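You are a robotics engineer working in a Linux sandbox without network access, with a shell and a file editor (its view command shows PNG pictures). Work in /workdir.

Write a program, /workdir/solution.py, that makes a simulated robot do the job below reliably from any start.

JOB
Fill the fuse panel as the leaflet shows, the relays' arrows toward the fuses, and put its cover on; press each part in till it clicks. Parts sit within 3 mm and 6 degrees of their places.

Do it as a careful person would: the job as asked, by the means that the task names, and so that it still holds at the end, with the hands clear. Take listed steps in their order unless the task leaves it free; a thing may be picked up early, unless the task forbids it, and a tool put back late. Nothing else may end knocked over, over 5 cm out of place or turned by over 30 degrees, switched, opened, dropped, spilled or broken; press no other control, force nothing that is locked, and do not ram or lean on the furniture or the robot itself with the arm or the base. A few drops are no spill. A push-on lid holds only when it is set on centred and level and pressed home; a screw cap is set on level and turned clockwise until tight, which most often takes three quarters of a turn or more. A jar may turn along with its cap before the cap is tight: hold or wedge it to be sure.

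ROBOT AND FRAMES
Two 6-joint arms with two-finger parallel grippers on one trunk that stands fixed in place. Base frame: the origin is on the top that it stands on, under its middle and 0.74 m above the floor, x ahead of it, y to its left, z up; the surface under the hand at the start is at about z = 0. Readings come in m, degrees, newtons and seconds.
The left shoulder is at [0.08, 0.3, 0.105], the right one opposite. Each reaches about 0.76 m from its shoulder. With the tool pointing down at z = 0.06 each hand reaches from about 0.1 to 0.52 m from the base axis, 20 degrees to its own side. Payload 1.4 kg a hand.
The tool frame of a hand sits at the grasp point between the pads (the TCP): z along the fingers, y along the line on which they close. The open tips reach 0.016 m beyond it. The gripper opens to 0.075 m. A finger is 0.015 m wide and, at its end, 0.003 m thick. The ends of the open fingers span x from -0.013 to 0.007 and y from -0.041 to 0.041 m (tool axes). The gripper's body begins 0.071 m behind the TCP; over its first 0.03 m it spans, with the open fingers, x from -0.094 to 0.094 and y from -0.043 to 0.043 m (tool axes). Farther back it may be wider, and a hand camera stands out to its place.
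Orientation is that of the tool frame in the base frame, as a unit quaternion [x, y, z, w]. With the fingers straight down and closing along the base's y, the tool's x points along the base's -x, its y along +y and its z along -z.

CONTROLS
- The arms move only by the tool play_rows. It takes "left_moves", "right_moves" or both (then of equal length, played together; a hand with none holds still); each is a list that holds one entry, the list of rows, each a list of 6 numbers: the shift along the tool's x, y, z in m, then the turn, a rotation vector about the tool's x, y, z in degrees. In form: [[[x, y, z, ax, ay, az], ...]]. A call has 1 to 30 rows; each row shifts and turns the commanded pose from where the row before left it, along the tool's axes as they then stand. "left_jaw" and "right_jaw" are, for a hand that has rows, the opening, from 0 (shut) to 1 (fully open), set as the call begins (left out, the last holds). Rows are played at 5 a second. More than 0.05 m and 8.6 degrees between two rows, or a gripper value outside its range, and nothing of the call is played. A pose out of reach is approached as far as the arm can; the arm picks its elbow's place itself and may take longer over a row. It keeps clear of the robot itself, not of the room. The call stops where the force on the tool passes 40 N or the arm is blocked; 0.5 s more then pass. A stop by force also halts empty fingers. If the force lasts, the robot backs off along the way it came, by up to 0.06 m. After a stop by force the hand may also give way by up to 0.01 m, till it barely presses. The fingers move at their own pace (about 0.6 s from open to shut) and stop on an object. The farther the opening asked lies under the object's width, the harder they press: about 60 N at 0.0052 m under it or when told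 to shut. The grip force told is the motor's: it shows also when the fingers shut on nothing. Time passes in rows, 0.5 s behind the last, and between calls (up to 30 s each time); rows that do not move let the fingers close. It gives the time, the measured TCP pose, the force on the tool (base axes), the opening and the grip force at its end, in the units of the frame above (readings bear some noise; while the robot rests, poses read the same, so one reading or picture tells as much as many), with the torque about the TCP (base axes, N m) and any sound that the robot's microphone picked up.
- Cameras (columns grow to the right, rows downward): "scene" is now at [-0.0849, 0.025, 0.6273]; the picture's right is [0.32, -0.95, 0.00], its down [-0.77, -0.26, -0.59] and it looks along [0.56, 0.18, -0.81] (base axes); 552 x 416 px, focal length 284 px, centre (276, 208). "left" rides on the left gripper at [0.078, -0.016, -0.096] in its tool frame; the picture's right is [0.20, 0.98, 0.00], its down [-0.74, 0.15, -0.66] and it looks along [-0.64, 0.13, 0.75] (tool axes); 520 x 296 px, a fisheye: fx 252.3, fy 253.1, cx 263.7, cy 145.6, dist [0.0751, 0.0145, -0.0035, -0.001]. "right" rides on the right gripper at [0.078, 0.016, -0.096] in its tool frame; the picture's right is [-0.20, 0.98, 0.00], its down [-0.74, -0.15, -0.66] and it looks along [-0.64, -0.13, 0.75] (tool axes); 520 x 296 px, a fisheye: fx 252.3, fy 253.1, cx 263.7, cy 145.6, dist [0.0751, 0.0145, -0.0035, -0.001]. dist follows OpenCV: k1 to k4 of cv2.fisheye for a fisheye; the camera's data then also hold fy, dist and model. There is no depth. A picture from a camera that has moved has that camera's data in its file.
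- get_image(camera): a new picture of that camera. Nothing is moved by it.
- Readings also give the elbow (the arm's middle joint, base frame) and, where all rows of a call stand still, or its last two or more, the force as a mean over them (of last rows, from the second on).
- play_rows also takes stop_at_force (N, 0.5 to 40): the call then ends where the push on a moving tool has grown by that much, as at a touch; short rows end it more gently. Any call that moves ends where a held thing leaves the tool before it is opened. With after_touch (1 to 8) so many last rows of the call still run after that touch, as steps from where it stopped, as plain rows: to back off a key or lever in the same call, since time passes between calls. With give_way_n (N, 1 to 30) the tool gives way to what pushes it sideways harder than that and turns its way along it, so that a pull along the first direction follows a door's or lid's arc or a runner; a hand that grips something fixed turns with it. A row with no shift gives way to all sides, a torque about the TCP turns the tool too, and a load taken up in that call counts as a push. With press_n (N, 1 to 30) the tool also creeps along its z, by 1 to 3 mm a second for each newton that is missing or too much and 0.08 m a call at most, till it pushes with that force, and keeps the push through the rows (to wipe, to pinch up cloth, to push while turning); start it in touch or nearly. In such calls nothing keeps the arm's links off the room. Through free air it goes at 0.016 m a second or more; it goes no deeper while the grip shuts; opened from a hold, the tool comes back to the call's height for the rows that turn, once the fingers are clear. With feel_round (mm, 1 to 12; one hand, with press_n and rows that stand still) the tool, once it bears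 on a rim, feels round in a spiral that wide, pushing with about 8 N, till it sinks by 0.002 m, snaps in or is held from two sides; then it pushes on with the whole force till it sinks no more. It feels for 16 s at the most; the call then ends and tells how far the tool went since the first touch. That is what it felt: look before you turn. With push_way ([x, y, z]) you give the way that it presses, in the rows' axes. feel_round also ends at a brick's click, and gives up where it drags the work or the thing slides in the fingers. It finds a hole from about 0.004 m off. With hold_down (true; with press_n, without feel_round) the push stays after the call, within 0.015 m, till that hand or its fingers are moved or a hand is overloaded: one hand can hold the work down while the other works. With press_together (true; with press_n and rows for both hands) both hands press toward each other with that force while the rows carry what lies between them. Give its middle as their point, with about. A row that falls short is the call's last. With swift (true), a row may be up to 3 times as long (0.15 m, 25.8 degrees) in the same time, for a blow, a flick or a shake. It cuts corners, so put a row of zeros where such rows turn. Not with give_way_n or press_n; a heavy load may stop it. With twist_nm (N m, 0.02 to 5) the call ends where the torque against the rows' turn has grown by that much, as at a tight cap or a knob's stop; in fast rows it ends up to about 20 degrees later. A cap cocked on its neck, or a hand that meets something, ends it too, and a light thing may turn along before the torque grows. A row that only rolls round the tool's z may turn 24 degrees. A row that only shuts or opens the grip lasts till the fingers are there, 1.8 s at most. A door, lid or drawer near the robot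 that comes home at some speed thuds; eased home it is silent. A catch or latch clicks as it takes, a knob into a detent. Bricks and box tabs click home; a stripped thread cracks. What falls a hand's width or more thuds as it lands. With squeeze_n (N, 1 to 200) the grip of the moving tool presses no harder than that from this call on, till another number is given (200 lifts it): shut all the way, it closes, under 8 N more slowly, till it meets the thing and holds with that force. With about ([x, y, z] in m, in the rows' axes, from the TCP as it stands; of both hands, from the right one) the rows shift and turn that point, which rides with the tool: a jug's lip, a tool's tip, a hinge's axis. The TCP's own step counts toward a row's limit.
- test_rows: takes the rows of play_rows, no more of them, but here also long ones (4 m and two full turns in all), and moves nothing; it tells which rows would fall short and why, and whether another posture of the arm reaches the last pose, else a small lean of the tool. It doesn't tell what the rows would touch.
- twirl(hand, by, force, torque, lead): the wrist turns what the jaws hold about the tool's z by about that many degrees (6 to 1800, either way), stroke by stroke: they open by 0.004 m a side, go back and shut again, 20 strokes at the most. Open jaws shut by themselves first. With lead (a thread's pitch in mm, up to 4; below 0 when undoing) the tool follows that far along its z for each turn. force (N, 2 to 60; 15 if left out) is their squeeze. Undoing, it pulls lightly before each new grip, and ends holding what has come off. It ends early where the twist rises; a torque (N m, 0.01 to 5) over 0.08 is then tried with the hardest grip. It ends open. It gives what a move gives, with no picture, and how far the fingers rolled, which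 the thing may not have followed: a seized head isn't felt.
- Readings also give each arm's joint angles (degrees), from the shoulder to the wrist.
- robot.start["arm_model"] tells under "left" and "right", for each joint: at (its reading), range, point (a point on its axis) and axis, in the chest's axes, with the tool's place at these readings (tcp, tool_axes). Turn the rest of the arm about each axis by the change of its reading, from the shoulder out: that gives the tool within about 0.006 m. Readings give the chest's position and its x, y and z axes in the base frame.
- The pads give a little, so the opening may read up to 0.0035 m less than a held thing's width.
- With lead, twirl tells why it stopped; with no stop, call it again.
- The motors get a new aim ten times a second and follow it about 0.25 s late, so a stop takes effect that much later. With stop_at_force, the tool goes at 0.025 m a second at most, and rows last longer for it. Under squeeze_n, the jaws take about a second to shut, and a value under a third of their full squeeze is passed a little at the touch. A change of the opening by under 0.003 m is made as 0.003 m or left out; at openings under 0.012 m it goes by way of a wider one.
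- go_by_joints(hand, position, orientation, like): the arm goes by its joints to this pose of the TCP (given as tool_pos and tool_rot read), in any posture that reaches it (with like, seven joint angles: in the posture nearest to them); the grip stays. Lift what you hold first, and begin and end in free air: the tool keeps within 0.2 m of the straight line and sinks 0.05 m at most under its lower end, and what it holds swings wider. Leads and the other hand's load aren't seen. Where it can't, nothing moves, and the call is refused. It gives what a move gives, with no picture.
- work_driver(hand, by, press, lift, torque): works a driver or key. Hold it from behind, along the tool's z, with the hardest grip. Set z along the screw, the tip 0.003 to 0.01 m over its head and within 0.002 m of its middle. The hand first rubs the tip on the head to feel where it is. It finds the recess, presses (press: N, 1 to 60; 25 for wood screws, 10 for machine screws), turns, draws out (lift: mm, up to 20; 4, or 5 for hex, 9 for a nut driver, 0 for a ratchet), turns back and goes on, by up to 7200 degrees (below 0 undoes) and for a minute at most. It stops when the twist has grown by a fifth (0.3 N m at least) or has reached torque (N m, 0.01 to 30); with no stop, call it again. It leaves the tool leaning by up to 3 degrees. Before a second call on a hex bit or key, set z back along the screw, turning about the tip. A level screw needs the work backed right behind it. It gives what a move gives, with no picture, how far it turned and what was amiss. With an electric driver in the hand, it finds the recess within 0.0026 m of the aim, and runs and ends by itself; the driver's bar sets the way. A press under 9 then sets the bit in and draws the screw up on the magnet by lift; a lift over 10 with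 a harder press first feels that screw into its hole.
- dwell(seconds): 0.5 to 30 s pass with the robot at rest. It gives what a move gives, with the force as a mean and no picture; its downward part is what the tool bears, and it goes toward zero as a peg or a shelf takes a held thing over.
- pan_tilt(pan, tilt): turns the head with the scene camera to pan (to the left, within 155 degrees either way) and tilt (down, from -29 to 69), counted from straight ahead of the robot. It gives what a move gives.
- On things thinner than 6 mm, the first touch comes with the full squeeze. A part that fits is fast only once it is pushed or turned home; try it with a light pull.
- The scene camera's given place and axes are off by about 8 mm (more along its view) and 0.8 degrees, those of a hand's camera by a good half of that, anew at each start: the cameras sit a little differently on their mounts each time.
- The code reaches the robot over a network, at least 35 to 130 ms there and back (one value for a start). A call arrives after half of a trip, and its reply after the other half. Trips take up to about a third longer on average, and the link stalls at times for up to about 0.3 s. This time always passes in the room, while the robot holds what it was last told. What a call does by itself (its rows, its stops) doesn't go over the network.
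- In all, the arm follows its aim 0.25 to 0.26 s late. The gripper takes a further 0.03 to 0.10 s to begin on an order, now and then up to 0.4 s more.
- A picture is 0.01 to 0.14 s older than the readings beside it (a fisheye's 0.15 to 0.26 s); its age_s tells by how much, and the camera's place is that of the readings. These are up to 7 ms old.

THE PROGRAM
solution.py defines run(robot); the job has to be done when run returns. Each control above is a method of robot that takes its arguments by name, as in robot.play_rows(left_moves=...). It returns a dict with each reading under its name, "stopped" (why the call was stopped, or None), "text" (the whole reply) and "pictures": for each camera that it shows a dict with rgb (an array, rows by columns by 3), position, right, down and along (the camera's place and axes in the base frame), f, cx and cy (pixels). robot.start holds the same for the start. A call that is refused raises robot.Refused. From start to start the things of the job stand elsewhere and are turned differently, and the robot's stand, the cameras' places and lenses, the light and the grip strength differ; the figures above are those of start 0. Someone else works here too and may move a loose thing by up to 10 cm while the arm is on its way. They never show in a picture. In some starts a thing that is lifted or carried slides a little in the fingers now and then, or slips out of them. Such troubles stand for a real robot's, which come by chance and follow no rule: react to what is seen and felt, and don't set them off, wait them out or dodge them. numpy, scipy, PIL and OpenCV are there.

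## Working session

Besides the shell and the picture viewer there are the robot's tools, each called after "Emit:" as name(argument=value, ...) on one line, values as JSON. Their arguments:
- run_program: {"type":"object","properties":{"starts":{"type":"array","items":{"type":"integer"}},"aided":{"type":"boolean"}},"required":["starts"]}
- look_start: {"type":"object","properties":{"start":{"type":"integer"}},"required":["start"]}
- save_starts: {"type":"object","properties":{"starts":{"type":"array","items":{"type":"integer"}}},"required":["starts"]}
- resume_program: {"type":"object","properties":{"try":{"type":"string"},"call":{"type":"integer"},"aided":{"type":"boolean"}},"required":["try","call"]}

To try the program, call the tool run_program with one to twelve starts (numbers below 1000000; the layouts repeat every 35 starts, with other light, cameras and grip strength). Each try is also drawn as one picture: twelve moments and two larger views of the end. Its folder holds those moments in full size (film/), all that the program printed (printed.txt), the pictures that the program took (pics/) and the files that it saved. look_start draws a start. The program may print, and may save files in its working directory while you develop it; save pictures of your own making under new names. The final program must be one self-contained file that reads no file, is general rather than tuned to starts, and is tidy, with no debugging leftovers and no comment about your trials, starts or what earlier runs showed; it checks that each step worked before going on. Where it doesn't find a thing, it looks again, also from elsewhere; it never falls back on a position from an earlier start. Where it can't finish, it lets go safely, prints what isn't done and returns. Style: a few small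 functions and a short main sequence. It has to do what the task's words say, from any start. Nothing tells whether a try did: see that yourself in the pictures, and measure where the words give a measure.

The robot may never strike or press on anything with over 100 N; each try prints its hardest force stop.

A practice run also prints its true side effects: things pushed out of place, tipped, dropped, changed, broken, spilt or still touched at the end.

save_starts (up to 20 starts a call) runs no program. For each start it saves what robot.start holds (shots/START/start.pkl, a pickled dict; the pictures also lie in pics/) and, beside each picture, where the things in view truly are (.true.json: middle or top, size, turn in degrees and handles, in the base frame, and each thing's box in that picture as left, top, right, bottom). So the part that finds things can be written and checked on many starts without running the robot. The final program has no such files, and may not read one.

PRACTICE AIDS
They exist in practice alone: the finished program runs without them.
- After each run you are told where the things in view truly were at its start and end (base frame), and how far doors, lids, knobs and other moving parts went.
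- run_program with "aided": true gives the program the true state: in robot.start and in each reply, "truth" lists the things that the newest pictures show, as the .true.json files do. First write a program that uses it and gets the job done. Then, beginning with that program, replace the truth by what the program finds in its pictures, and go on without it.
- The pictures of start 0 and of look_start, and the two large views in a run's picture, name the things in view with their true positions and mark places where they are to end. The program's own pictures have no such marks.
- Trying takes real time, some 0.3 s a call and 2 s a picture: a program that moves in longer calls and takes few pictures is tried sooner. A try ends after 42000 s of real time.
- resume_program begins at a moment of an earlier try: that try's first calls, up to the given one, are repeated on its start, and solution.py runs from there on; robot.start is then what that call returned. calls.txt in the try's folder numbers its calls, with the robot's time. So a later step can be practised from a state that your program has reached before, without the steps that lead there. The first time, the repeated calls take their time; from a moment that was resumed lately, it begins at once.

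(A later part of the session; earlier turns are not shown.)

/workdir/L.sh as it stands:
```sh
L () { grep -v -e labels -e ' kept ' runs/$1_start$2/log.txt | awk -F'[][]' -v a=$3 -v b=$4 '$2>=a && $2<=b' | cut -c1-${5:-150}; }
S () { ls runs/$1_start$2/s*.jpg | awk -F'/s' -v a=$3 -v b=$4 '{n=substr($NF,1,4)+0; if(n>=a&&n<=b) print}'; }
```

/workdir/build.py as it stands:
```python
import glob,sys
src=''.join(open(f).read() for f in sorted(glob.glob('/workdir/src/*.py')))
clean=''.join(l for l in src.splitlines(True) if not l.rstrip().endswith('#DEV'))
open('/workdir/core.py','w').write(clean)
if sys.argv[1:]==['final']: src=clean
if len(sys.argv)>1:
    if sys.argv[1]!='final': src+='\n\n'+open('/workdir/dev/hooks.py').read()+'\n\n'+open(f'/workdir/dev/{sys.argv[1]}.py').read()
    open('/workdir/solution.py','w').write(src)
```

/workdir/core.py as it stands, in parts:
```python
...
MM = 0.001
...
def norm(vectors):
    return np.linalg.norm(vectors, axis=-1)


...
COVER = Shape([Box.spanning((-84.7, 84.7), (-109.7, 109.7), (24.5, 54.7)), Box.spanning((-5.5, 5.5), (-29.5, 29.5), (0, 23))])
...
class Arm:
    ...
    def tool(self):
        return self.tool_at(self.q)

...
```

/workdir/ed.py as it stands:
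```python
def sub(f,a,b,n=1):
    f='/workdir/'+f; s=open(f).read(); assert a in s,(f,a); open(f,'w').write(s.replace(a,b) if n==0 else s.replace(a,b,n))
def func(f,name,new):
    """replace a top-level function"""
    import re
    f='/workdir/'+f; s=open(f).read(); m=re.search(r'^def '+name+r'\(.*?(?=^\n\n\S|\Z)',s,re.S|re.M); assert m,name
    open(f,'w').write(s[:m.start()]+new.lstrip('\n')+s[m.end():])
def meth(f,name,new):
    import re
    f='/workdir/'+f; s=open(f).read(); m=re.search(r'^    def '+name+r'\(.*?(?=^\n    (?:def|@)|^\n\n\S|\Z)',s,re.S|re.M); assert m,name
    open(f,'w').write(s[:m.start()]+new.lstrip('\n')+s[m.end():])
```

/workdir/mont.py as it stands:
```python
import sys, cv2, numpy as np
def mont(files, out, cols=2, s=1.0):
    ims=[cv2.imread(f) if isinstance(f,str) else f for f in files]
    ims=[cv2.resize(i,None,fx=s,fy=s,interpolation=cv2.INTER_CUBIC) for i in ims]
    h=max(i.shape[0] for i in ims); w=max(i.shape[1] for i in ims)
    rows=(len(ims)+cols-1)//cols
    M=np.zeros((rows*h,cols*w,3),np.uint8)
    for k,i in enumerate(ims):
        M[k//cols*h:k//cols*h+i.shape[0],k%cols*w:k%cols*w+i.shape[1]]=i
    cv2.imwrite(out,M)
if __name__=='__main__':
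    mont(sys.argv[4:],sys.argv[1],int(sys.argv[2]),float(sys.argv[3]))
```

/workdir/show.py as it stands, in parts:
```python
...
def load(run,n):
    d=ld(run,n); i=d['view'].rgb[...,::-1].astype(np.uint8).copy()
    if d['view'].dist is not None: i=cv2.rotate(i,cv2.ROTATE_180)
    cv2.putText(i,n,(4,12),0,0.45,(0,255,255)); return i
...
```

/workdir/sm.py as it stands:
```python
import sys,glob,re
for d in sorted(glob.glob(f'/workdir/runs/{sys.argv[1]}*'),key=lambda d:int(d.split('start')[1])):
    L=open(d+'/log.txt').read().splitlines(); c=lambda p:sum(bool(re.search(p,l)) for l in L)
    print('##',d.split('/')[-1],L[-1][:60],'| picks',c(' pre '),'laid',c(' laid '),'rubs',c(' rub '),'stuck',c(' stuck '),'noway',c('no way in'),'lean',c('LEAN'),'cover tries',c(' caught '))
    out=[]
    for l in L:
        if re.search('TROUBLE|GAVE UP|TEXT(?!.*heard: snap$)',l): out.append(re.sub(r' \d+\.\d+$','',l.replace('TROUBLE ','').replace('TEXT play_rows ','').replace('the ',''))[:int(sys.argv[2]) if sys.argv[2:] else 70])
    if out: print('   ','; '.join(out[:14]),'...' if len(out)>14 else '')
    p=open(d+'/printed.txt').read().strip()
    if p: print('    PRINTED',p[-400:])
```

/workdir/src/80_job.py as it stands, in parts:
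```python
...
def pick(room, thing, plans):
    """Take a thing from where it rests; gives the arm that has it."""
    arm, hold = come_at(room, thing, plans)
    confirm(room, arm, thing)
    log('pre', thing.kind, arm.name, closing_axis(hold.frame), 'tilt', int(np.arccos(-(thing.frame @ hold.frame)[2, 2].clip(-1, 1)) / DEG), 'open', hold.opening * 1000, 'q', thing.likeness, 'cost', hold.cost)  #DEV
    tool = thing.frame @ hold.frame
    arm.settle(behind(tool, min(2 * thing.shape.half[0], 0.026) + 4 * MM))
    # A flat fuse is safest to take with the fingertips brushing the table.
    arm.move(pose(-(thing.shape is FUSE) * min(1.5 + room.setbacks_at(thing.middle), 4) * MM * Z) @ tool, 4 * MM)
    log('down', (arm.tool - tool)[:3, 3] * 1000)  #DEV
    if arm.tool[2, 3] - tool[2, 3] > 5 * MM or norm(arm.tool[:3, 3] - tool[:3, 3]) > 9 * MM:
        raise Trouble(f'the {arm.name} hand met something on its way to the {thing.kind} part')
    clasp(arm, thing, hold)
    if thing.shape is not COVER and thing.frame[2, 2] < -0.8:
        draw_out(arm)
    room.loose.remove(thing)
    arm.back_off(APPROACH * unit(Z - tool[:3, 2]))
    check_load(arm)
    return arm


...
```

Emit:
run_program(starts=[71,97,101,39,40,43,45,46])

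```text
start 71: the program ran to its end; ended at 3012 s after 1770 calls; force stops 1, the hardest at 41 N; side effects: none; picture: runs/047_start71/film.png
truly, at the start (base frame, m): fifty amp fuse middle [0.114, -0.097, 0.005], turned -37.0 degrees; thirty amp fuse middle [0.191, -0.093, 0.005], turned 178.0 degrees; twenty amp fuse middle [0.295, 0.251, 0.005], turned -179.0 degrees; sixty amp fuse middle [0.452, 0.049, 0.005], turned -137.0 degrees; forty amp fuse middle [0.123, 0.141, 0.005], turned -98.0 degrees; thirty amp fuse middle [0.444, -0.026, 0.005], turned -110.0 degrees; twenty amp fuse middle [0.482, -0.252, 0.005], turned -18.0 degrees; sixty amp fuse middle [0.454, 0.125, 0.005], turned -72.0 degrees; fifty amp fuse middle [0.464, -0.177, 0.005], turned 128.0 degrees; twenty amp fuse middle [0.167, -0.026, 0.005], turned -72.0 degrees; forty amp fuse middle [0.36, -0.039, 0.005], turned 83.0 degrees; thirty amp fuse middle [0.258, -0.06, 0.005], turned -40.0 degrees; grey relay middle [0.211, -0.153, 0.014], turned -99.0 degrees; white relay middle [0.122, -0.564, 0.014], turned 11.0 degrees; grey relay middle [0.215, -0.304, 0.014], turned -66.0 degrees; grey relay middle [0.277, -0.728, 0.014], turned -2.0 degrees
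truly, at the end (base frame, m): fifty amp fuse middle [0.331, -0.125, 0.038], turned 90.0 degrees; thirty amp fuse middle [0.331, -0.275, 0.038], turned 90.0 degrees; twenty amp fuse middle [0.279, -0.215, 0.038], turned 90.0 degrees; sixty amp fuse middle [0.331, -0.215, 0.039], turned 90.0 degrees; forty amp fuse middle [0.331, -0.245, 0.04], turned 90.0 degrees; thirty amp fuse middle [0.279, -0.275, 0.039], turned 90.0 degrees; twenty amp fuse middle [0.279, -0.125, 0.038], turned -90.0 degrees; sixty amp fuse middle [0.279, -0.155, 0.039], turned 90.0 degrees; fifty amp fuse middle [0.279, -0.185, 0.039], turned 90.0 degrees; twenty amp fuse middle [0.331, -0.185, 0.039], turned 90.0 degrees; forty amp fuse middle [0.279, -0.245, 0.039], turned 90.0 degrees; thirty amp fuse middle [0.331, -0.155, 0.039], turned 90.0 degrees; grey relay middle [0.383, -0.116, 0.041], turned -90.0 degrees; white relay middle [0.383, -0.284, 0.042], turned -90.0 degrees; grey relay middle [0.383, -0.2, 0.041], turned -90.0 degrees; grey relay middle [0.383, -0.242, 0.042], turned -90.0 degrees

start 97: the program ran to its end; ended at 3879 s after 2058 calls; force stops 3, the hardest at 43 N; side effects: none; picture: runs/047_start97/film.png
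truly, at the start (base frame, m): fifty amp fuse middle [0.329, 0.287, 0.005], turned 102.0 degrees; thirty amp fuse middle [0.014, 0.145, 0.005], turned 161.0 degrees; twenty amp fuse middle [0.099, 0.035, 0.005], turned 92.0 degrees; sixty amp fuse middle [0.267, 0.176, 0.005], turned -9.0 degrees; forty amp fuse middle [0.142, 0.205, 0.005], turned 92.0 degrees; thirty amp fuse middle [0.35, 0.172, 0.005], turned 17.0 degrees; twenty amp fuse middle [0.109, -0.018, 0.005], turned -26.0 degrees; sixty amp fuse middle [0.335, -0.052, 0.005], turned 23.0 degrees; fifty amp fuse middle [0.192, 0.432, 0.005], turned 152.0 degrees; twenty amp fuse middle [0.074, 0.137, 0.005], turned 82.0 degrees; forty amp fuse middle [0.379, 0.429, 0.005], turned -43.0 degrees; thirty amp fuse middle [0.334, 0.232, 0.005], turned -106.0 degrees; grey relay middle [0.218, -0.35, 0.014], turned -115.0 degrees; white relay middle [0.105, -0.121, 0.014], turned 102.0 degrees; grey relay middle [0.025, -0.138, 0.014], turned -155.0 degrees; grey relay middle [-0.04, -0.266, 0.014], turned -47.0 degrees
truly, at the end (base frame, m): fifty amp fuse middle [0.231, 0.075, 0.039], turned -90.0 degrees; thirty amp fuse middle [0.231, -0.075, 0.038], turned 90.0 degrees; twenty amp fuse middle [0.179, -0.015, 0.038], turned -90.0 degrees; sixty amp fuse middle [0.179, 0.045, 0.039], turned 90.0 degrees; forty amp fuse middle [0.179, -0.045, 0.038], turned 90.0 degrees; thirty amp fuse middle [0.179, -0.075, 0.039], turned 90.0 degrees; twenty amp fuse middle [0.231, 0.015, 0.039], turned 90.0 degrees; sixty amp fuse middle [0.231, -0.015, 0.038], turned 90.0 degrees; fifty amp fuse middle [0.179, 0.015, 0.039], turned 90.0 degrees; twenty amp fuse middle [0.179, 0.075, 0.039], turned 90.0 degrees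; forty amp fuse middle [0.231, -0.045, 0.039], turned 90.0 degrees; thirty amp fuse middle [0.231, 0.045, 0.039], turned 90.0 degrees; grey relay middle [0.283, 0.0, 0.042], turned -90.0 degrees; white relay middle [0.283, 0.042, 0.043], turned -90.0 degrees; grey relay middle [0.283, 0.084, 0.042], turned -90.0 degrees; grey relay middle [0.283, -0.042, 0.043], turned -90.0 degrees

start 101: the program ran to its end; ended at 2958 s after 1748 calls; force stops 1, the hardest at 40 N; side effects: none; picture: runs/047_start101/film.png
truly, at the start (base frame, m): fifty amp fuse middle [0.423, 0.076, 0.005], turned -117.0 degrees; thirty amp fuse middle [0.209, -0.018, 0.005], turned 147.0 degrees; twenty amp fuse middle [0.397, -0.021, 0.005], turned -48.0 degrees; sixty amp fuse middle [0.169, 0.054, 0.005], turned 176.0 degrees; forty amp fuse middle [0.463, 0.248, 0.005], turned 179.0 degrees; thirty amp fuse middle [0.143, 0.206, 0.005], turned 33.0 degrees; twenty amp fuse middle [0.198, -0.183, 0.005], turned -112.0 degrees; sixty amp fuse middle [0.268, -0.017, 0.005], turned -79.0 degrees; fifty amp fuse middle [0.438, 0.154, 0.005], turned -138.0 degrees; twenty amp fuse middle [0.222, 0.27, 0.005], turned -93.0 degrees; forty amp fuse middle [0.33, -0.007, 0.007], turned 90.0 degrees; thirty amp fuse middle [0.099, 0.02, 0.005], turned -168.0 degrees; grey relay middle [0.114, -0.155, 0.014], turned -26.0 degrees; white relay middle [0.467, -0.161, 0.014], turned -105.0 degrees; grey relay middle [0.083, -0.466, 0.014], turned 0.0 degrees; grey relay middle [0.337, -0.289, 0.018], turned -82.0 degrees
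truly, at the end (base frame, m): fifty amp fuse middle [0.279, -0.135, 0.039], turned 90.0 degrees; thirty amp fuse middle [0.331, -0.105, 0.039], turned 90.0 degrees; twenty amp fuse middle [0.331, -0.135, 0.039], turned 90.0 degrees; sixty amp fuse middle [0.279, -0.105, 0.039], turned 90.0 degrees; forty amp fuse middle [0.279, -0.195, 0.039], turned 90.0 degrees; thirty amp fuse middle [0.331, -0.225, 0.039], turned 90.0 degrees; twenty amp fuse middle [0.279, -0.075, 0.039], turned 90.0 degrees; sixty amp fuse middle [0.331, -0.165, 0.039], turned 90.0 degrees; fifty amp fuse middle [0.331, -0.075, 0.039], turned 90.0 degrees; twenty amp fuse middle [0.279, -0.165, 0.039], turned 90.0 degrees; forty amp fuse middle [0.331, -0.195, 0.038], turned 90.0 degrees; thirty amp fuse middle [0.279, -0.225, 0.038], turned 90.0 degrees; grey relay middle [0.383, -0.066, 0.042], turned -90.0 degrees; white relay middle [0.383, -0.234, 0.042], turned -90.0 degrees; grey relay middle [0.383, -0.192, 0.041], turned -90.0 degrees; grey relay middle [0.383, -0.15, 0.042], turned -90.0 degrees

start 39: the program ran to its end; ended at 3148 s after 1900 calls; force stops 1, the hardest at 50 N; side effects: none; picture: runs/047_start39/film.png
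truly, at the start (base frame, m): fifty amp fuse middle [0.201, 0.382, 0.005], turned 53.0 degrees; thirty amp fuse middle [0.3, 0.562, 0.005], turned -157.0 degrees; twenty amp fuse middle [0.214, 0.107, 0.005], turned -44.0 degrees; sixty amp fuse middle [0.439, 0.269, 0.005], turned -4.0 degrees; forty amp fuse middle [0.44, 0.369, 0.005], turned -94.0 degrees; thirty amp fuse middle [0.511, 0.434, 0.005], turned -179.0 degrees; twenty amp fuse middle [0.429, 0.219, 0.005], turned 85.0 degrees; sixty amp fuse middle [0.365, 0.279, 0.005], turned 13.0 degrees; fifty amp fuse middle [0.472, 0.116, 0.005], turned 170.0 degrees; twenty amp fuse middle [0.112, 0.17, 0.005], turned 85.0 degrees; forty amp fuse middle [0.444, 0.48, 0.005], turned -104.0 degrees; thirty amp fuse middle [0.363, 0.532, 0.005], turned 178.0 degrees; grey relay middle [0.198, -0.059, 0.014], turned 169.0 degrees; white relay middle [0.376, -0.044, 0.014], turned -67.0 degrees; grey relay middle [0.295, -0.363, 0.014], turned -165.0 degrees; grey relay middle [0.11, -0.129, 0.014], turned -154.0 degrees
truly, at the end (base frame, m): fifty amp fuse middle [0.279, 0.115, 0.039], turned 90.0 degrees; thirty amp fuse middle [0.331, 0.145, 0.04], turned 90.0 degrees; twenty amp fuse middle [0.331, 0.115, 0.039], turned 90.0 degrees; sixty amp fuse middle [0.279, 0.145, 0.039], turned 90.0 degrees; forty amp fuse middle [0.331, 0.055, 0.039], turned 90.0 degrees; thirty amp fuse middle [0.279, 0.025, 0.039], turned 90.0 degrees; twenty amp fuse middle [0.279, 0.085, 0.039], turned -90.0 degrees; sixty amp fuse middle [0.331, 0.085, 0.039], turned 90.0 degrees; fifty amp fuse middle [0.331, 0.175, 0.039], turned 90.0 degrees; twenty amp fuse middle [0.279, 0.175, 0.039], turned 90.0 degrees; forty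 amp fuse middle [0.279, 0.055, 0.039], turned -90.0 degrees; thirty amp fuse middle [0.331, 0.025, 0.039], turned 90.0 degrees; grey relay middle [0.383, 0.184, 0.041], turned -90.0 degrees; white relay middle [0.383, 0.142, 0.041], turned -90.0 degrees; grey relay middle [0.383, 0.058, 0.042], turned -91.0 degrees; grey relay middle [0.383, 0.1, 0.041], turned -90.0 degrees

start 40: the program ran to its end; ended at 4250 s after 2372 calls; force stops 0; side effects: none; picture: runs/047_start40/film.png
truly, at the start (base frame, m): fifty amp fuse middle [0.424, 0.474, 0.005], turned -153.0 degrees; thirty amp fuse middle [0.371, 0.332, 0.005], turned 110.0 degrees; twenty amp fuse middle [0.205, 0.222, 0.005], turned 62.0 degrees; sixty amp fuse middle [0.157, 0.277, 0.005], turned 11.0 degrees; forty amp fuse middle [0.51, 0.632, 0.005], turned 7.0 degrees; thirty amp fuse middle [0.47, 0.405, 0.005], turned -51.0 degrees; twenty amp fuse middle [0.503, 0.224, 0.005], turned -147.0 degrees; sixty amp fuse middle [0.432, 0.198, 0.005], turned 4.0 degrees; fifty amp fuse middle [0.303, 0.335, 0.005], turned -162.0 degrees; twenty amp fuse middle [0.386, 0.621, 0.005], turned -37.0 degrees; thirty amp fuse middle [0.445, 0.346, 0.005], turned 2.0 degrees; grey relay middle [0.11, 0.068, 0.014], turned 53.0 degrees; white relay middle [0.346, 0.07, 0.014], turned -2.0 degrees; grey relay middle [0.105, -0.132, 0.014], turned 19.0 degrees; grey relay middle [0.467, 0.142, 0.014], turned 86.0 degrees; white relay middle [0.203, 0.131, 0.014], turned 94.0 degrees
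truly, at the end (base frame, m): fifty amp fuse middle [0.279, 0.215, 0.038], turned 90.0 degrees; thirty amp fuse middle [0.331, 0.245, 0.039], turned 90.0 degrees; twenty amp fuse middle [0.331, 0.215, 0.039], turned 90.0 degrees; sixty amp fuse middle [0.279, 0.245, 0.039], turned 90.0 degrees; forty amp fuse middle [0.331, 0.155, 0.039], turned 90.0 degrees; thirty amp fuse middle [0.279, 0.125, 0.039], turned -90.0 degrees; twenty amp fuse middle [0.279, 0.275, 0.039], turned 90.0 degrees; sixty amp fuse middle [0.331, 0.185, 0.039], turned 90.0 degrees; fifty amp fuse middle [0.331, 0.275, 0.039], turned 90.0 degrees; twenty amp fuse middle [0.279, 0.185, 0.039], turned 90.0 degrees; forty amp fuse middle [0.279, 0.155, 0.04], turned 90.0 degrees; thirty amp fuse middle [0.331, 0.125, 0.039], turned 90.0 degrees; grey relay middle [0.383, 0.158, 0.042], turned -90.0 degrees; white relay middle [0.383, 0.242, 0.042], turned -90.0 degrees; grey relay middle [0.383, 0.2, 0.042], turned -91.0 degrees; grey relay middle [0.383, 0.284, 0.042], turned -90.0 degrees

start 43: the program ran to its end; ended at 3094 s after 1799 calls; force stops 2, the hardest at 40 N; side effects: none; picture: runs/047_start43/film.png
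truly, at the start (base frame, m): fifty amp fuse middle [0.482, 0.016, 0.005], turned -7.0 degrees; thirty amp fuse middle [0.445, 0.07, 0.005], turned 87.0 degrees; twenty amp fuse middle [0.254, 0.217, 0.005], turned 97.0 degrees; sixty amp fuse middle [0.45, -0.29, 0.005], turned 121.0 degrees; forty amp fuse middle [0.152, 0.048, 0.005], turned -102.0 degrees; thirty amp fuse middle [0.232, 0.012, 0.005], turned 50.0 degrees; twenty amp fuse middle [0.209, -0.292, 0.005], turned 113.0 degrees; sixty amp fuse middle [0.174, 0.168, 0.005], turned 160.0 degrees; fifty amp fuse middle [0.445, 0.151, 0.005], turned -146.0 degrees; twenty amp fuse middle [0.25, 0.266, 0.005], turned 55.0 degrees; forty amp fuse middle [0.336, -0.038, 0.005], turned -179.0 degrees; thirty amp fuse middle [0.402, -0.062, 0.005], turned 146.0 degrees; grey relay middle [0.17, -0.605, 0.014], turned 99.0 degrees; white relay middle [0.426, -0.352, 0.014], turned 171.0 degrees; grey relay middle [0.298, -0.327, 0.014], turned 172.0 degrees; grey relay middle [0.174, -0.544, 0.014], turned 152.0 degrees
truly, at the end (base frame, m): fifty amp fuse middle [0.279, -0.185, 0.038], turned 90.0 degrees; thirty amp fuse middle [0.331, -0.155, 0.039], turned 90.0 degrees; twenty amp fuse middle [0.331, -0.185, 0.038], turned -90.0 degrees; sixty amp fuse middle [0.279, -0.155, 0.038], turned 90.0 degrees; forty amp fuse middle [0.331, -0.245, 0.038], turned 90.0 degrees; thirty amp fuse middle [0.331, -0.275, 0.038], turned 90.0 degrees; twenty amp fuse middle [0.279, -0.125, 0.039], turned -90.0 degrees; sixty amp fuse middle [0.331, -0.215, 0.038], turned 90.0 degrees; fifty amp fuse middle [0.331, -0.125, 0.039], turned 90.0 degrees; twenty amp fuse middle [0.279, -0.215, 0.038], turned 90.0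 degrees; forty amp fuse middle [0.279, -0.245, 0.038], turned 90.0 degrees; thirty amp fuse middle [0.279, -0.275, 0.038], turned 90.0 degrees; grey relay middle [0.383, -0.242, 0.042], turned -89.0 degrees; white relay middle [0.383, -0.158, 0.042], turned -90.0 degrees; grey relay middle [0.383, -0.116, 0.042], turned -89.0 degrees; grey relay middle [0.383, -0.2, 0.042], turned -89.0 degrees

start 45: the program ran to its end; ended at 3388 s after 1941 calls; force stops 2, the hardest at 40 N; side effects: none; picture: runs/047_start45/film.png
truly, at the start (base frame, m): fifty amp fuse middle [0.348, 0.643, 0.005], turned 72.0 degrees; thirty amp fuse middle [0.433, 0.478, 0.005], turned 65.0 degrees; twenty amp fuse middle [0.433, 0.221, 0.005], turned -45.0 degrees; sixty amp fuse middle [0.179, 0.203, 0.005], turned 99.0 degrees; forty amp fuse middle [0.287, 0.681, 0.005], turned -99.0 degrees; thirty amp fuse middle [0.393, 0.347, 0.005], turned -145.0 degrees; twenty amp fuse middle [0.464, 0.573, 0.005], turned -56.0 degrees; sixty amp fuse middle [0.185, 0.259, 0.005], turned -101.0 degrees; fifty amp fuse middle [0.201, 0.474, 0.005], turned -93.0 degrees; twenty amp fuse middle [0.187, 0.595, 0.005], turned 110.0 degrees; forty amp fuse middle [0.503, 0.427, 0.005], turned -175.0 degrees; thirty amp fuse middle [0.258, 0.346, 0.005], turned 69.0 degrees; grey relay middle [0.361, -0.21, 0.014], turned 136.0 degrees; white relay middle [0.202, -0.166, 0.014], turned 130.0 degrees; grey relay middle [0.179, -0.309, 0.014], turned 114.0 degrees; grey relay middle [0.093, -0.067, 0.014], turned 66.0 degrees
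truly, at the end (base frame, m): fifty amp fuse middle [0.279, 0.215, 0.039], turned 90.0 degrees; thirty amp fuse middle [0.279, 0.125, 0.039], turned -90.0 degrees; twenty amp fuse middle [0.331, 0.215, 0.039], turned 90.0 degrees; sixty amp fuse middle [0.331, 0.185, 0.039], turned 90.0 degrees; forty amp fuse middle [0.279, 0.155, 0.039], turned 90.0 degrees; thirty amp fuse middle [0.331, 0.125, 0.039], turned 90.0 degrees; twenty amp fuse middle [0.279, 0.185, 0.039], turned 90.0 degrees; sixty amp fuse middle [0.279, 0.245, 0.038], turned 90.0 degrees; fifty amp fuse middle [0.331, 0.275, 0.038], turned 90.0 degrees; twenty amp fuse middle [0.279, 0.275, 0.039], turned 90.0 degrees; forty amp fuse middle [0.331, 0.155, 0.04], turned 90.0 degrees; thirty amp fuse middle [0.331, 0.245, 0.038], turned 90.0 degrees; grey relay middle [0.383, 0.158, 0.042], turned -91.0 degrees; white relay middle [0.383, 0.116, 0.042], turned -90.0 degrees; grey relay middle [0.383, 0.2, 0.042], turned -90.0 degrees; grey relay middle [0.383, 0.284, 0.042], turned -90.0 degrees

start 46: the program ran to its end; ended at 3037 s after 1774 calls; force stops 0; side effects: none; picture: runs/047_start46/film.png
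truly, at the start (base frame, m): fifty amp fuse middle [0.345, 0.341, 0.005], turned -139.0 degrees; thirty amp fuse middle [0.365, 0.263, 0.005], turned 167.0 degrees; twenty amp fuse middle [0.46, 0.12, 0.005], turned 127.0 degrees; sixty amp fuse middle [0.431, 0.047, 0.005], turned -34.0 degrees; forty amp fuse middle [0.137, 0.006, 0.005], turned -80.0 degrees; thirty amp fuse middle [0.467, -0.172, 0.005], turned 73.0 degrees; twenty amp fuse middle [0.08, 0.082, 0.005], turned -161.0 degrees; sixty amp fuse middle [0.189, -0.025, 0.005], turned -98.0 degrees; fifty amp fuse middle [0.394, -0.014, 0.005], turned -155.0 degrees; twenty amp fuse middle [0.454, 0.216, 0.005], turned 25.0 degrees; forty amp fuse middle [0.182, 0.071, 0.005], turned -25.0 degrees; thirty amp fuse middle [0.288, 0.349, 0.005], turned 7.0 degrees; grey relay middle [0.169, -0.495, 0.014], turned -165.0 degrees; white relay middle [0.38, -0.618, 0.014], turned 41.0 degrees; grey relay middle [0.2, -0.309, 0.014], turned 162.0 degrees; grey relay middle [0.476, -0.23, 0.014], turned 165.0 degrees
truly, at the end (base frame, m): fifty amp fuse middle [0.331, -0.075, 0.039], turned 90.0 degrees; thirty amp fuse middle [0.331, -0.105, 0.039], turned 90.0 degrees; twenty amp fuse middle [0.279, -0.165, 0.038], turned 90.0 degrees; sixty amp fuse middle [0.279, -0.105, 0.039], turned 90.0 degrees; forty amp fuse middle [0.331, -0.195, 0.039], turned 90.0 degrees; thirty amp fuse middle [0.279, -0.225, 0.039], turned 90.0 degrees; twenty amp fuse middle [0.331, -0.135, 0.038], turned 90.0 degrees; sixty amp fuse middle [0.331, -0.165, 0.038], turned 90.0 degrees; fifty amp fuse middle [0.279, -0.135, 0.038], turned 90.0 degrees; twenty amp fuse middle [0.279, -0.075, 0.038], turned 90.0 degrees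; forty amp fuse middle [0.279, -0.195, 0.039], turned 90.0 degrees; thirty amp fuse middle [0.331, -0.225, 0.038], turned 90.0 degrees; grey relay middle [0.383, -0.192, 0.043], turned -90.0 degrees; white relay middle [0.383, -0.234, 0.042], turned -90.0 degrees; grey relay middle [0.382, -0.15, 0.042], turned -90.0 degrees; grey relay middle [0.383, -0.066, 0.041], turned -90.0 degrees
```

```bash
cd /workdir && python3 sm.py 047 95; for r in runs/047*/; do echo $r; sed -n '/=== cover/,$p' $r/log.txt | grep -e caught -e pressed -e ' home' | cut -c1-120; done
```

```text
## 047_start39 [1900] END 18 3148.3 cpu 569 MB 218 | picks 25 laid 7 rubs 18 stuck 1 noway 0 lean 1 cover tries 1
    [401] left hand missed grey part; [1061] no hand can get at green part; [1385] no hand can get at yellow part 
## 047_start40 [2370] END 18 4249.8 cpu 976 MB 282 | picks 34 laid 14 rubs 18 stuck 0 noway 0 lean 2 cover tries 1
    [333] grey part is not where it was; [617] a part is not where it was; [653] no free way for left arm; [847] no hand can get at blue part; [877] left hand met something on its way to orange part; [1769] there is no view of a part; [1810] a part is not where it was; [1817]  left hand out of reach, approached as far as arm can: row 2 (row 2: arm would meet robo; [1942] no hand can get at blue part; [2104] no hand can get at blue part; [2286] left hand met something on its way to cover part 
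## 047_start43 [1799] END 18 3094.3 cpu 535 MB 237 | picks 26 laid 8 rubs 17 stuck 0 noway 0 lean 0 cover tries 1
    [309] row 14 (right hand): force on tool passed its limit at 40 N (readings are from after stop; [309] right arm was stopped: stopped in row 14 (right hand): force on tool passed its limit at  
## 047_start45 [1941] END 18 3388.3 cpu 627 MB 263 | picks 28 laid 10 rubs 17 stuck 0 noway 0 lean 0 cover tries 1
    [1259] a part is not where it was 
## 047_start46 [1772] END 18 3036.7 cpu 564 MB 239 | picks 26 laid 8 rubs 18 stuck 0 noway 0 lean 0 cover tries 1
## 047_start71 [1770] END 18 3011.8 cpu 599 MB 234 | picks 26 laid 7 rubs 17 stuck 0 noway 0 lean 1 cover tries 1
    [430] right hand missed white part 
## 047_start97 [2058] END 18 3878.5 cpu 859 MB 234 | picks 27 laid 7 rubs 22 stuck 1 noway 0 lean 1 cover tries 1
    [386] no hand can get at grey part; [387]  right hand out of reach, approached as far as arm can: row 4 (row 4: joint 4 at its end ; [540] row 7 (left hand): force on tool passed its limit at 40 N (readings are from after stop); [540] left arm was stopped: stopped in row 7 (left hand): force on tool passed its limit at 40 ; [1027] right hand missed orange part; [1231] left hand met something on its way to blue part; [1252] right hand missed blue part; [1389] right hand missed blue part 
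## 047_start101 [1748] END 18 2958.3 cpu 567 MB 228 | picks 25 laid 7 rubs 17 stuck 0 noway 0 lean 0 cover tries 1
    [1038] no hand can get at yellow part 
runs/047_start101/
[1737] caught [1 1 0] False [0.5 -1.3 -2.3 1.1 -0.4 0.3]
[1739] pressed True 18 F 20.8 2944.7
[1741] home [0.8 -0.7 -1.1 0.8 -0.3 0.3]
runs/047_start39/
[1888] caught [1 1 0] False [0.6 -1.2 -1.8 0.5 -0.3 -0.2]
[1891] pressed True 23 F 18.6 3136.0
[1893] home [1.2 -1.9 -0.2 0.1 -0.3 -0.3]
runs/047_start40/
[2360] caught [1 1 0] False [-0.7 -0.7 -2.8 0.6 -0.5 -0.4]
[2362] pressed True 18 F 18.9 4238.4
[2364] home [-0.8 -0.2 -1.3 0.4 -0.3 -0.2]
runs/047_start43/
[1789] caught [1 1 0] False [0.2 -0.6 -2.5 0.8 -0.5 0.4]
[1791] pressed True 18 F 15.1 3082.1
[1793] home [0.7 -0.3 -1.3 0.3 -0.2 0.1]
runs/047_start45/
[1931] caught [1 1 0] False [-0.2 0.3 -2.6 0.5 -0.5 -0.4]
[1933] pressed True 18 F 17.7 3376.3
[1935] home [-0.1 0.9 -1.4 -0.0 -0.1 -0.4]
runs/047_start46/
[1762] caught [1 1 0] False [0.7 -0.1 -2.9 0.8 -0.3 -0.1]
[1763] pressed True 12 F 14.7 3022.7
[1765] home [0.9 0.3 -1.7 0.4 0.1 0.1]
runs/047_start71/
[1760] caught [1 1 0] False [0.5 -0.7 -2.9 0.9 -0.1 0.4]
[1762] pressed True 18 F 20.0 2999.9
[1764] home [0.9 0.0 -1.4 0.5 0.0 0.3]
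runs/047_start97/
[2048] caught [1 1 0] False [-1.4 0.3 -2.5 -0.2 0.2 0.1]
[2050] pressed True 18 F 18.8 3866.6
[2052] home [-1.1 -0.1 -1.2 -0.3 0.2 0.2]
```

View /workdir/runs/047_start97/film.png

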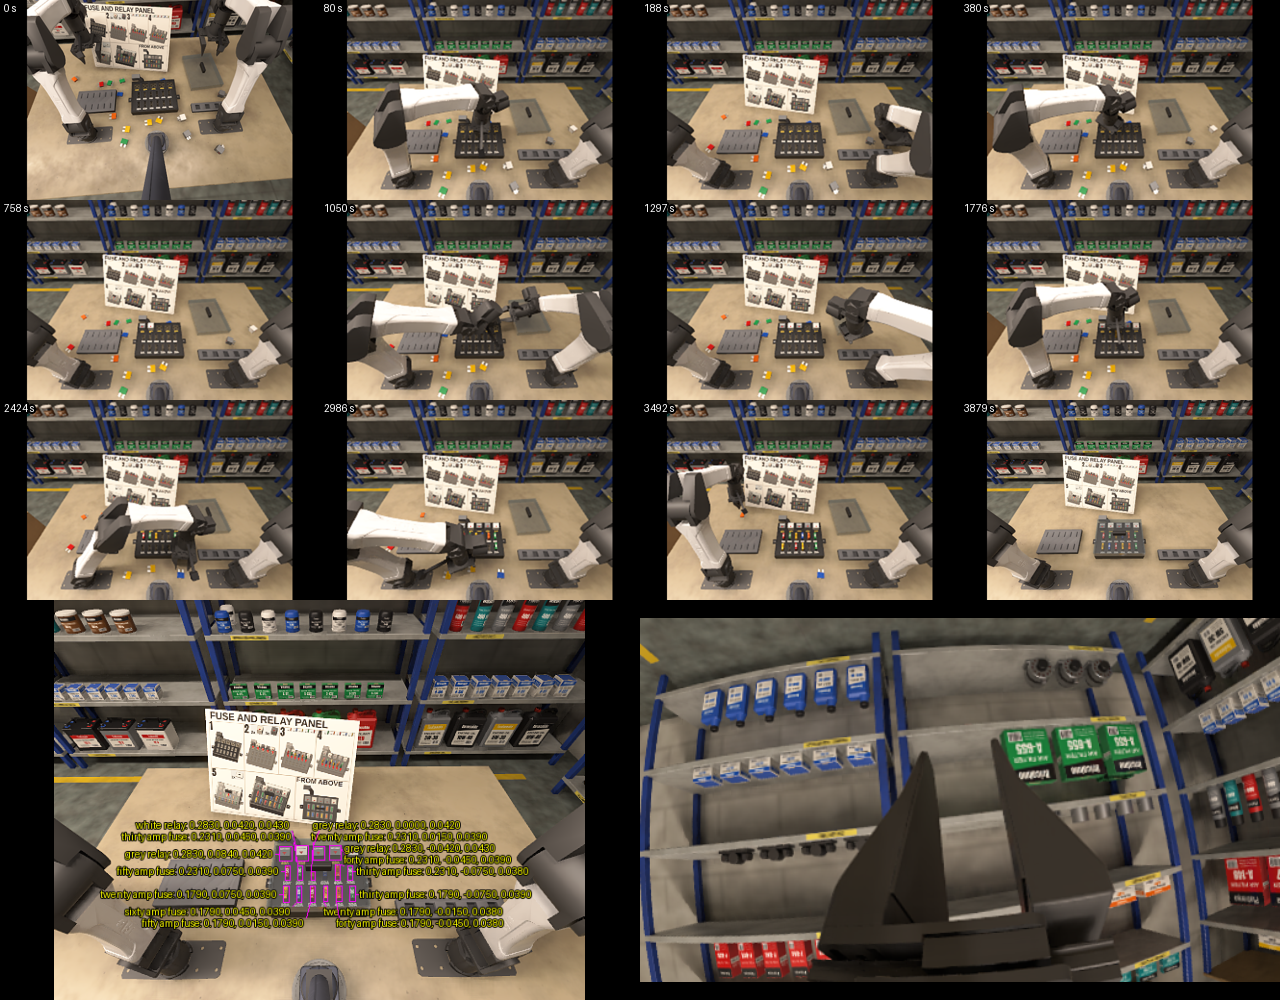

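```bash
cd /workdir && for r in runs/047*/; do echo $r; grep -v -e labels -e kept $r/log.txt | grep -B1 -A2 'TEXT.*limit' | sed 's/the force on the tool passed its limit//; s/(the readings are from after the stop)//' | cut -c1-130; done
```

```text
runs/047_start101/
[1438] rub 0.0 [-0.4 0.5 -6.2]
[1441] TEXT play_rows row 3 (right hand):  at 40 N  heard: snap
[1441] pressed True 23 F 2.8 2476.1
[1442] eased 0.38 [0.7 -0.3 2.0]
runs/047_start39/
[758] rub 0.0 [-0.6 -0.1 -6.6]
[761] TEXT play_rows row 4 (left hand):  at 50 N  heard: snap
[761] pressed True 23 F 3.6 1309.5
[762] eased 0.41 [-0.2 -0.6 1.4]
runs/047_start40/
runs/047_start43/
[302] gauge [15.1 0.7 -16.6] shift -1.81
[309] TEXT play_rows row 14 (right hand):  at 40 N 
[309] TROUBLE the right arm was stopped: stopped in row 14 (right hand):  at 40 N ; the commanded pose is now the measured one 553
[318] laid [171.9 -119.7 22.8]
--
[1540] rub 0.0 [-0.4 0.5 -7.0]
[1541] TEXT play_rows row 8 (right hand):  at 40 N  heard: snap
[1541] pressed True 12 F 1.9 2674.8
[1542] eased 0.17 [1.3 -0.4 1.9]
runs/047_start45/
[967] rub 0.0 [-0.0 0.9 -7.5]
[969] TEXT play_rows row 5 (left hand):  at 40 N  heard: snap
[969] pressed True 18 F 3.7 1741.3
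[970] eased 0.45 [0.3 0.0 2.7]
--
[1858] rub 0.0 [-0.0 0.1 -9.1]
[1860] TEXT play_rows row 8 (left hand):  at 40 N  heard: snap
[1860] pressed True 18 F 2.9 3265.5
[1861] eased 0.16 [-0.8 -0.1 2.0]
runs/047_start46/
runs/047_start71/
[1685] rub 0.0 [0.5 -0.5 -8.5]
[1689] TEXT play_rows row 3 (left hand):  at 41 N  heard: snap
[1689] pressed True 27 F 2.4 2904.3
[1690] eased 0.73 [0.3 -2.0 2.8]
runs/047_start97/
[531] gauge [15.4 1.1 -17.5] shift -0.69
[540] TEXT play_rows row 7 (left hand):  at 40 N 
[540] TROUBLE the left arm was stopped: stopped in row 7 (left hand):  at 40 N ; the commanded pose is now the measured one 1083.5
[548] laid [391.3 346.5 19.7]
--
[952] rub 0.0 [-0.1 0.1 -7.0]
[954] TEXT play_rows row 8 (right hand):  at 43 N  heard: snap
[954] pressed True 18 F 2.5 1929.2
[955] eased 0.13 [0.8 -0.4 2.9]
--
[1679] rub 0.0 [0.1 -0.1 -6.6]
[1681] TEXT play_rows row 4 (left hand):  at 40 N  heard: snap
[1681] pressed True 18 F 1.7 3258.9
[1682] eased 0.19 [-0.7 -0.1 2.7]
```

```bash
cd /workdir && for r in runs/047*/ runs/045*/; do echo $r $(grep pressed $r/log.txt | awk '{printf "%s%s/%d ", ($3=="True"?"":"!"), $4, $6}'); done; . ./L.sh; L 047 40 1760 1850; L 047 40 2270 2345
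```

```text
runs/047_start101/ 18/16 18/16 18/16 12/15 18/20 18/20 12/13 23/26 18/22 18/22 12/15 18/26 18/16 23/2 12/14 12/18 12/16 18/20
runs/047_start39/ 18/15 12/17 18/15 18/20 12/14 23/3 12/14 18/17 12/17 12/15 !35/31 18/22 12/11 18/22 23/20 12/13 12/13 18/16 23/18
runs/047_start40/ 12/16 12/15 12/16 18/17 12/14 18/22 12/14 18/15 27/23 12/14 18/15 12/16 18/17 18/21 18/16 12/11 12/15 18/18
runs/047_start43/ 12/16 18/17 12/14 12/14 12/15 18/22 18/21 27/24 18/21 12/17 12/16 18/21 18/22 18/20 12/1 23/19 27/25 18/15
runs/047_start45/ 18/14 12/14 12/15 12/15 18/20 12/17 12/13 31/26 18/3 12/11 23/26 18/22 12/12 18/21 18/19 18/16 18/2 18/17
runs/047_start46/ 18/16 18/18 12/15 18/16 12/16 23/24 18/16 12/13 23/24 12/14 12/14 12/16 23/25 12/13 12/14 18/22 12/15 12/14
runs/047_start71/ 18/20 12/15 18/18 18/18 12/15 12/10 12/15 31/27 18/22 18/21 12/15 12/15 27/25 18/22 23/21 12/17 27/2 18/20
runs/047_start97/ 12/14 12/14 12/14 18/18 12/15 18/17 18/2 18/18 12/16 12/15 23/25 12/16 18/21 18/1 23/24 23/25 12/11 18/18
runs/045_start72/ 12/15 18/20 18/17 18/17 12/15 18/21 18/20 12/14 31/27 18/16 12/14 27/24 12/14 12/15 18/23 12/17 12/17 23/22
runs/045_start90/ 12/14 12/14 12/17 18/18 18/16 18/18 23/19 18/18 18/16 27/25 12/11 12/11 12/17 18/21 12/17 18/18 12/11 !28/21 !28/22 !28/24 28/16
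[1762] rub 0.0 [-0.2 0.5 -7.7]
[1764] TEXT play_rows  heard: snap
[1764] pressed True 18 F 16.0 3185.5
[1765] eased 1.41 [-0.2 0.2 3.4]
[1766] home [-0.2 -0.1 0.1]
[1769] check [0.1 -0.1 -0.8] 1.2
[1769] === seated 15 cpu 689
[1769] TROUBLE there is no view of a part 3189.7
[1773] refused
[1785] inspected orange [118.2 391.2 12.5] [-1.0 -0.0 0.0] 1.2 3219.4
[1796] dragged left tilt 15 [42.0 38.2 0.0] [45.2 48.5 -7.8]
[1810] inspected None 3266.7
[1810] TROUBLE a part is not where it was 3266.7
[1817] TEXT play_rows  left hand out of reach, approached as far as the arm can: row 2 (row 2: the arm would meet the robot's body; short by 0.005 m a
[1825] inspected orange [119.5 392.1 4.8] [-1.0 -0.0 -0.1] 1.04 3293.0
[1832] pre orange left 1 tilt 39 open 36.2 q 1.4 cost 8.24
[1838] down [-1.5 -1.5 0.0]
[1840] no offer [0.7 -0.0 0.7]
[1842] refused
[2280] pre cover left 0 tilt 30 open 35.0 q 0.96 cost 1.44
[2286] down [2.3 -2.3 6.4]
[2286] TROUBLE the left hand met something on its way to the cover part 4135.9
[2327] cover 9 [477.6 -123.6 54.7] 125.15
[2335] pre cover left 0 tilt 30 open 35.0 q 0.97 cost 1.44
[2341] down [2.2 2.6 5.0]
[2343] load [-0.1 -2.5 -3.0 0.5 0.5 -0.2] 0.96
```

```bash
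cd /workdir && python3 - <<'E'
import pickle, numpy as np
np.set_printoptions(precision=1,suppress=True,linewidth=170)
D=pickle.load(open('runs/047_start40/data.pk','rb'))
for i,(n,r,a,f,t) in list(enumerate(D))[-52:-8]:
    print(i,n[0],np.degrees(r),np.degrees(a-r),f)
E
rm -f v/a.png; . ./L.sh; python3 mont.py v/a.png 4 1 $(S 047 40 2270 2400)
```

```text
990 r [  6.8  24.5  -9.3 -36.3  46.6 -72.5] [ 0.2  1.5 -1.6 -0.5  1.4 -0.7] [-6.6, -0.4, -1.6]
991 r [-15.4  42.5 -27.2 -25.3  49.8 -69.9] [-0.1  1.4 -1.1  1.2  1.3  0.4] [-6.5, 3.5, -1.0]
992 r [ 15.1  27.  -12.9 -29.4  42.3 -96.3] [ 0.2 -1.2  0.1 -0.5 -1.3 -1. ] [4.6, -0.3, 0.7]
993 r [ -8.2  23.7  -1.8 -28.   49.7 -61.2] [-0.2 -1.4  0.2  0.5  1.1  0.8] [4.9, -1.6, 0.3]
994 r [ 41.3  44.4 -45.5 -15.3 -32.6 101.9] [ 0.3  0.9  0.3  0.5 -1.1  0.8] [-3.5, -3.7, -0.9]
995 r [ 67.7  40.3 -33.7 -17.2 -51.7  75.9] [ 0.1 -1.5  0.3 -0.8 -1.6 -0.9] [2.6, 6.7, 1.0]
996 r [ 27.6  26.7  -8.  -43.6 -44.1 100.4] [-0.3 -1.4  0.8 -1.5  0.9  0.7] [4.9, 4.9, 1.2]
997 r [ 24.9  38.4 -36.8 -43.1  10.3 -82.3] [-0.5  1.6 -1.4  0.7  1.2 -0.7] [-8.6, -3.9, -3.1]
998 r [-75.2  -8.2  -6.1 -28.6  -1.8  -1.1] [-0.3 -1.4  1.7  0.4 -0.5  0.7] [1.1, -2.9, 3.5]
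999 l [ 74.2  -8.   -6.3 -27.9   0.8  -1.6] [ 0.1 -0.  -0.1  0.  -0.1  0.1] [-0.1, -1.2, -0.8]
1000 l [-46.6  49.1 -45.9 -37.5  -2.1  -8.4] [-0.3  2.  -2.  -0.1  0.4 -0.9] [-4.8, 5.4, -1.6]
1001 l [-45.7  55.7 -56.1 -33.9  -3.2  -9.9] [ 0.2  1.5 -2.   1.8 -0.7 -0.5] [-6.4, 5.5, -3.0]
1002 l [-45.7  56.4 -57.7 -32.3  -3.3 -10. ] [ 0.2  1.3 -0.4  0.1 -0.5 -0.4] [1.3, -3.2, 1.9]
1003 l [-45.7  56.7 -54.6 -34.   -3.2  -9.9] [ 0.2  1.  -2.   0.7  0.6  0.7] [-5.7, 5.5, -2.1]
1004 l [-45.6  56.8 -56.3 -33.1  -3.1  -9.4] [ 0.2 -1.3 -0.4  0.8  0.7  0.4] [3.2, -3.3, 0.1]
1005 l [-45.9  56.5 -58.2 -32.1  -3.   -9.8] [-0.1 -1.5  0.7  0.1  0.6 -0.4] [2.9, -0.9, -0.5]
1006 l [-46.4  62.9 -65.2 -32.6  -2.6  -9.2] [-0.2  0.5  1.3 -1.3  0.4  0.4] [-2.3, 3.3, 0.5]
1007 l [-45.8  54.7 -55.6 -32.6  -3.   -9.9] [ 0.4 -1.3 -0.8  1.2 -0.6 -0.4] [7.8, -8.4, 1.5]
1008 l [ 74.2  -8.2  -6.3 -27.4   1.8  -1.2] [ 0.4 -0.7  0.7 -1.1  0.6  0.5] [1.9, 2.1, 4.1]
1009 r [ -5.5  29.7 -10.4 -14.   46.9 -76. ] [ 0.3  1.  -0.8  0.4  1.5 -1.1] [-6.0, 0.8, -1.9]
1010 r [  14.5   31.6  -17.   -20.4   46.5 -101.2] [ 0.3  1.3 -1.1 -0.4 -1.  -0.7] [-5.8, -0.8, -1.0]
1011 r [-19.4  22.4  -9.4 -38.3  34.9 -88.2] [-0.3 -1.6  1.2 -1.2 -0.9  0.8] [6.6, -1.4, 1.8]
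1012 r [  2.3  11.2   7.  -50.7  43.3 -72.1] [ 0.4 -1.   0.3 -1.   1.2  0.9] [5.6, -1.6, 2.2]
1013 r [  15.7   32.5  -23.   -32.6   28.5 -109.7] [ 0.5  1.2 -0.9  0.9 -1.  -1. ] [-7.9, -2.4, -3.0]
1014 r [  -4.4   38.   -31.7  -15.8   36.6 -105.3] [-0.2  2.  -2.1  1.6  1.2  0.5] [-7.6, 2.0, -2.7]
1015 r [ 28.5  41.2 -40.2 -16.6  27.8 -66.8] [ 0.1  1.  -0.2  0.1 -0.8  0.7] [-1.0, -0.3, 0.7]
1016 r [  21.3   45.   -36.4  -49.2   21.4 -103.7] [-0.3  1.3  0.1 -1.  -0.7 -1. ] [1.2, 0.9, 1.6]
1017 r [ -18.6    0.2   33.2  -76.5   37.1 -100.4] [-0.5 -1.1  0.6 -1.   1.2  0.5] [4.7, -1.7, 0.8]
1018 r [-75.   -8.9  -5.2 -29.2  -1.6  -1.1] [-0.5 -0.8 -0.8  1.1 -0.7  0.7] [0.8, 0.9, -3.3]
1019 l [-47.3  50.4 -48.3 -36.1  -3.   -9.6] [ 0.   1.5 -1.2 -0.8  0.7 -0.7] [-5.2, 6.8, -2.2]
1020 l [-45.7  55.4 -55.4 -34.1  -3.3 -10.2] [ 0.2  1.6 -2.2  1.8 -0.7 -0.4] [-8.6, 7.2, -3.5]
1021 l [-45.7  55.6 -56.1 -33.3  -3.5 -10. ] [ 0.2  1.8 -1.3  0.9 -0.5  0.5] [-5.3, 4.7, -1.2]
1022 l [-45.7  56.5 -57.5 -32.6  -3.3  -9.8] [ 0.2  1.2 -0.5  0.5  0.5  0.3] [1.9, -1.1, 2.3]
1023 l [-45.7  56.8 -56.6 -32.8  -3.4  -9.8] [ 0.1 -1.6  0.4 -0.7  0.6  0.3] [6.8, -7.5, 2.9]
1024 l [-45.9  56.1 -57.8 -33.5  -3.1  -9.7] [-0.2 -1.7  0.2 -0.2  0.5  0.2] [0.7, 0.4, -1.8]
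1025 l [-46.2  61.6 -62.7 -33.   -2.8  -9.6] [-0.6  1.3 -0.4  0.2  0.4  0.6] [-5.8, 6.7, -1.4]
1026 l [-46.1  62.6 -64.6 -32.2  -2.7  -9.5] [-0.6  0.4  1.5 -0.6  0.4  0.5] [1.9, -1.0, 1.7]
1027 l [-12.   -6.8  14.2 -19.5 -27.6 -78.6] [ 0.4 -0.1  0.5  1.4 -0.7 -1. ] [3.4, -1.9, 1.1]
1028 l [ -9.6 -10.2  24.3 -26.9 -29.5 -81.5] [ 0.7 -0.7  0.9 -0.3 -0.9 -0.9] [3.7, -1.0, 0.6]
1029 l [ -9.4 -10.1  24.6 -27.2 -30.  -82. ] [ 0.6  1.1  0.6  1.2 -0.5 -0.7] [-1.4, -0.6, -0.7]
1030 l [ -9.   -9.7  24.5 -26.9 -30.1 -81.9] [ 0.3  0.9 -0.8  1.4  0.9  0.7] [-4.5, -0.2, -3.7]
1031 l [ -9.3  -9.5  24.2 -26.3 -30.  -81.5] [-0.1  0.7 -0.5  1.1  1.3  0.4] [-2.2, 0.8, -4.2]
1032 l [ -9.5  -9.2  26.4 -29.7 -29.9 -81.8] [-0.2  0.9  1.2 -0.2  1.  -0.7] [0.3, 0.2, 0.5]
1033 l [ -9.3  -9.3  27.  -29.9 -29.9 -82.2] [ 0.2  0.9  0.9  1.2  1.3 -0.3] [0.1, -1.0, 1.0]
```

View /workdir/v/a.png

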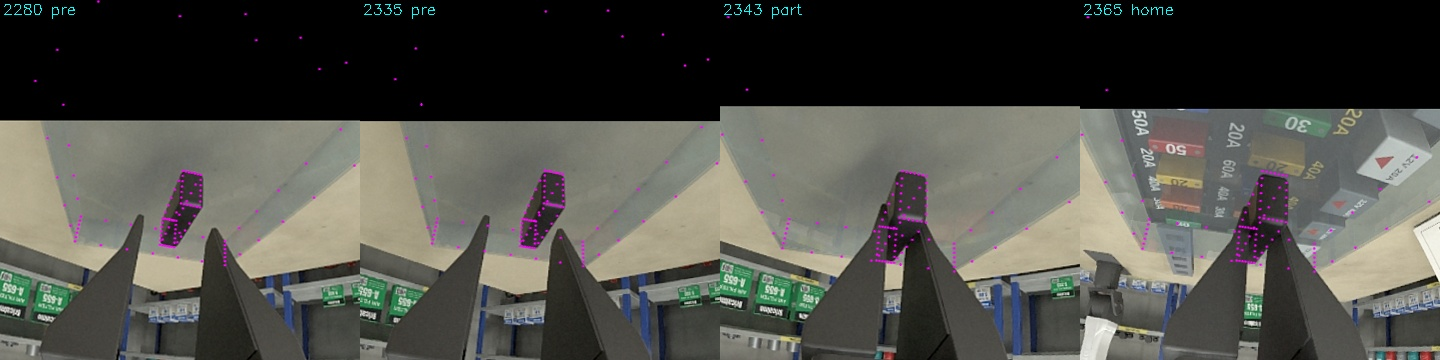

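```bash
cd /workdir && python3 - <<'E'
from ed import *
sub('src/80_job.py',"""    if arm.tool[2, 3] - tool[2, 3] > 5 * MM or norm(arm.tool[:3, 3] - tool[:3, 3]) > 9 * MM:
""","""    short = (arm.tool - tool)[:3, 3]
    if short[2] > (8 if thing.shape is COVER else 5) * MM or norm(short) > 10 * MM:
""")
E
python3 build.py d1
```

```text
(no output)
```

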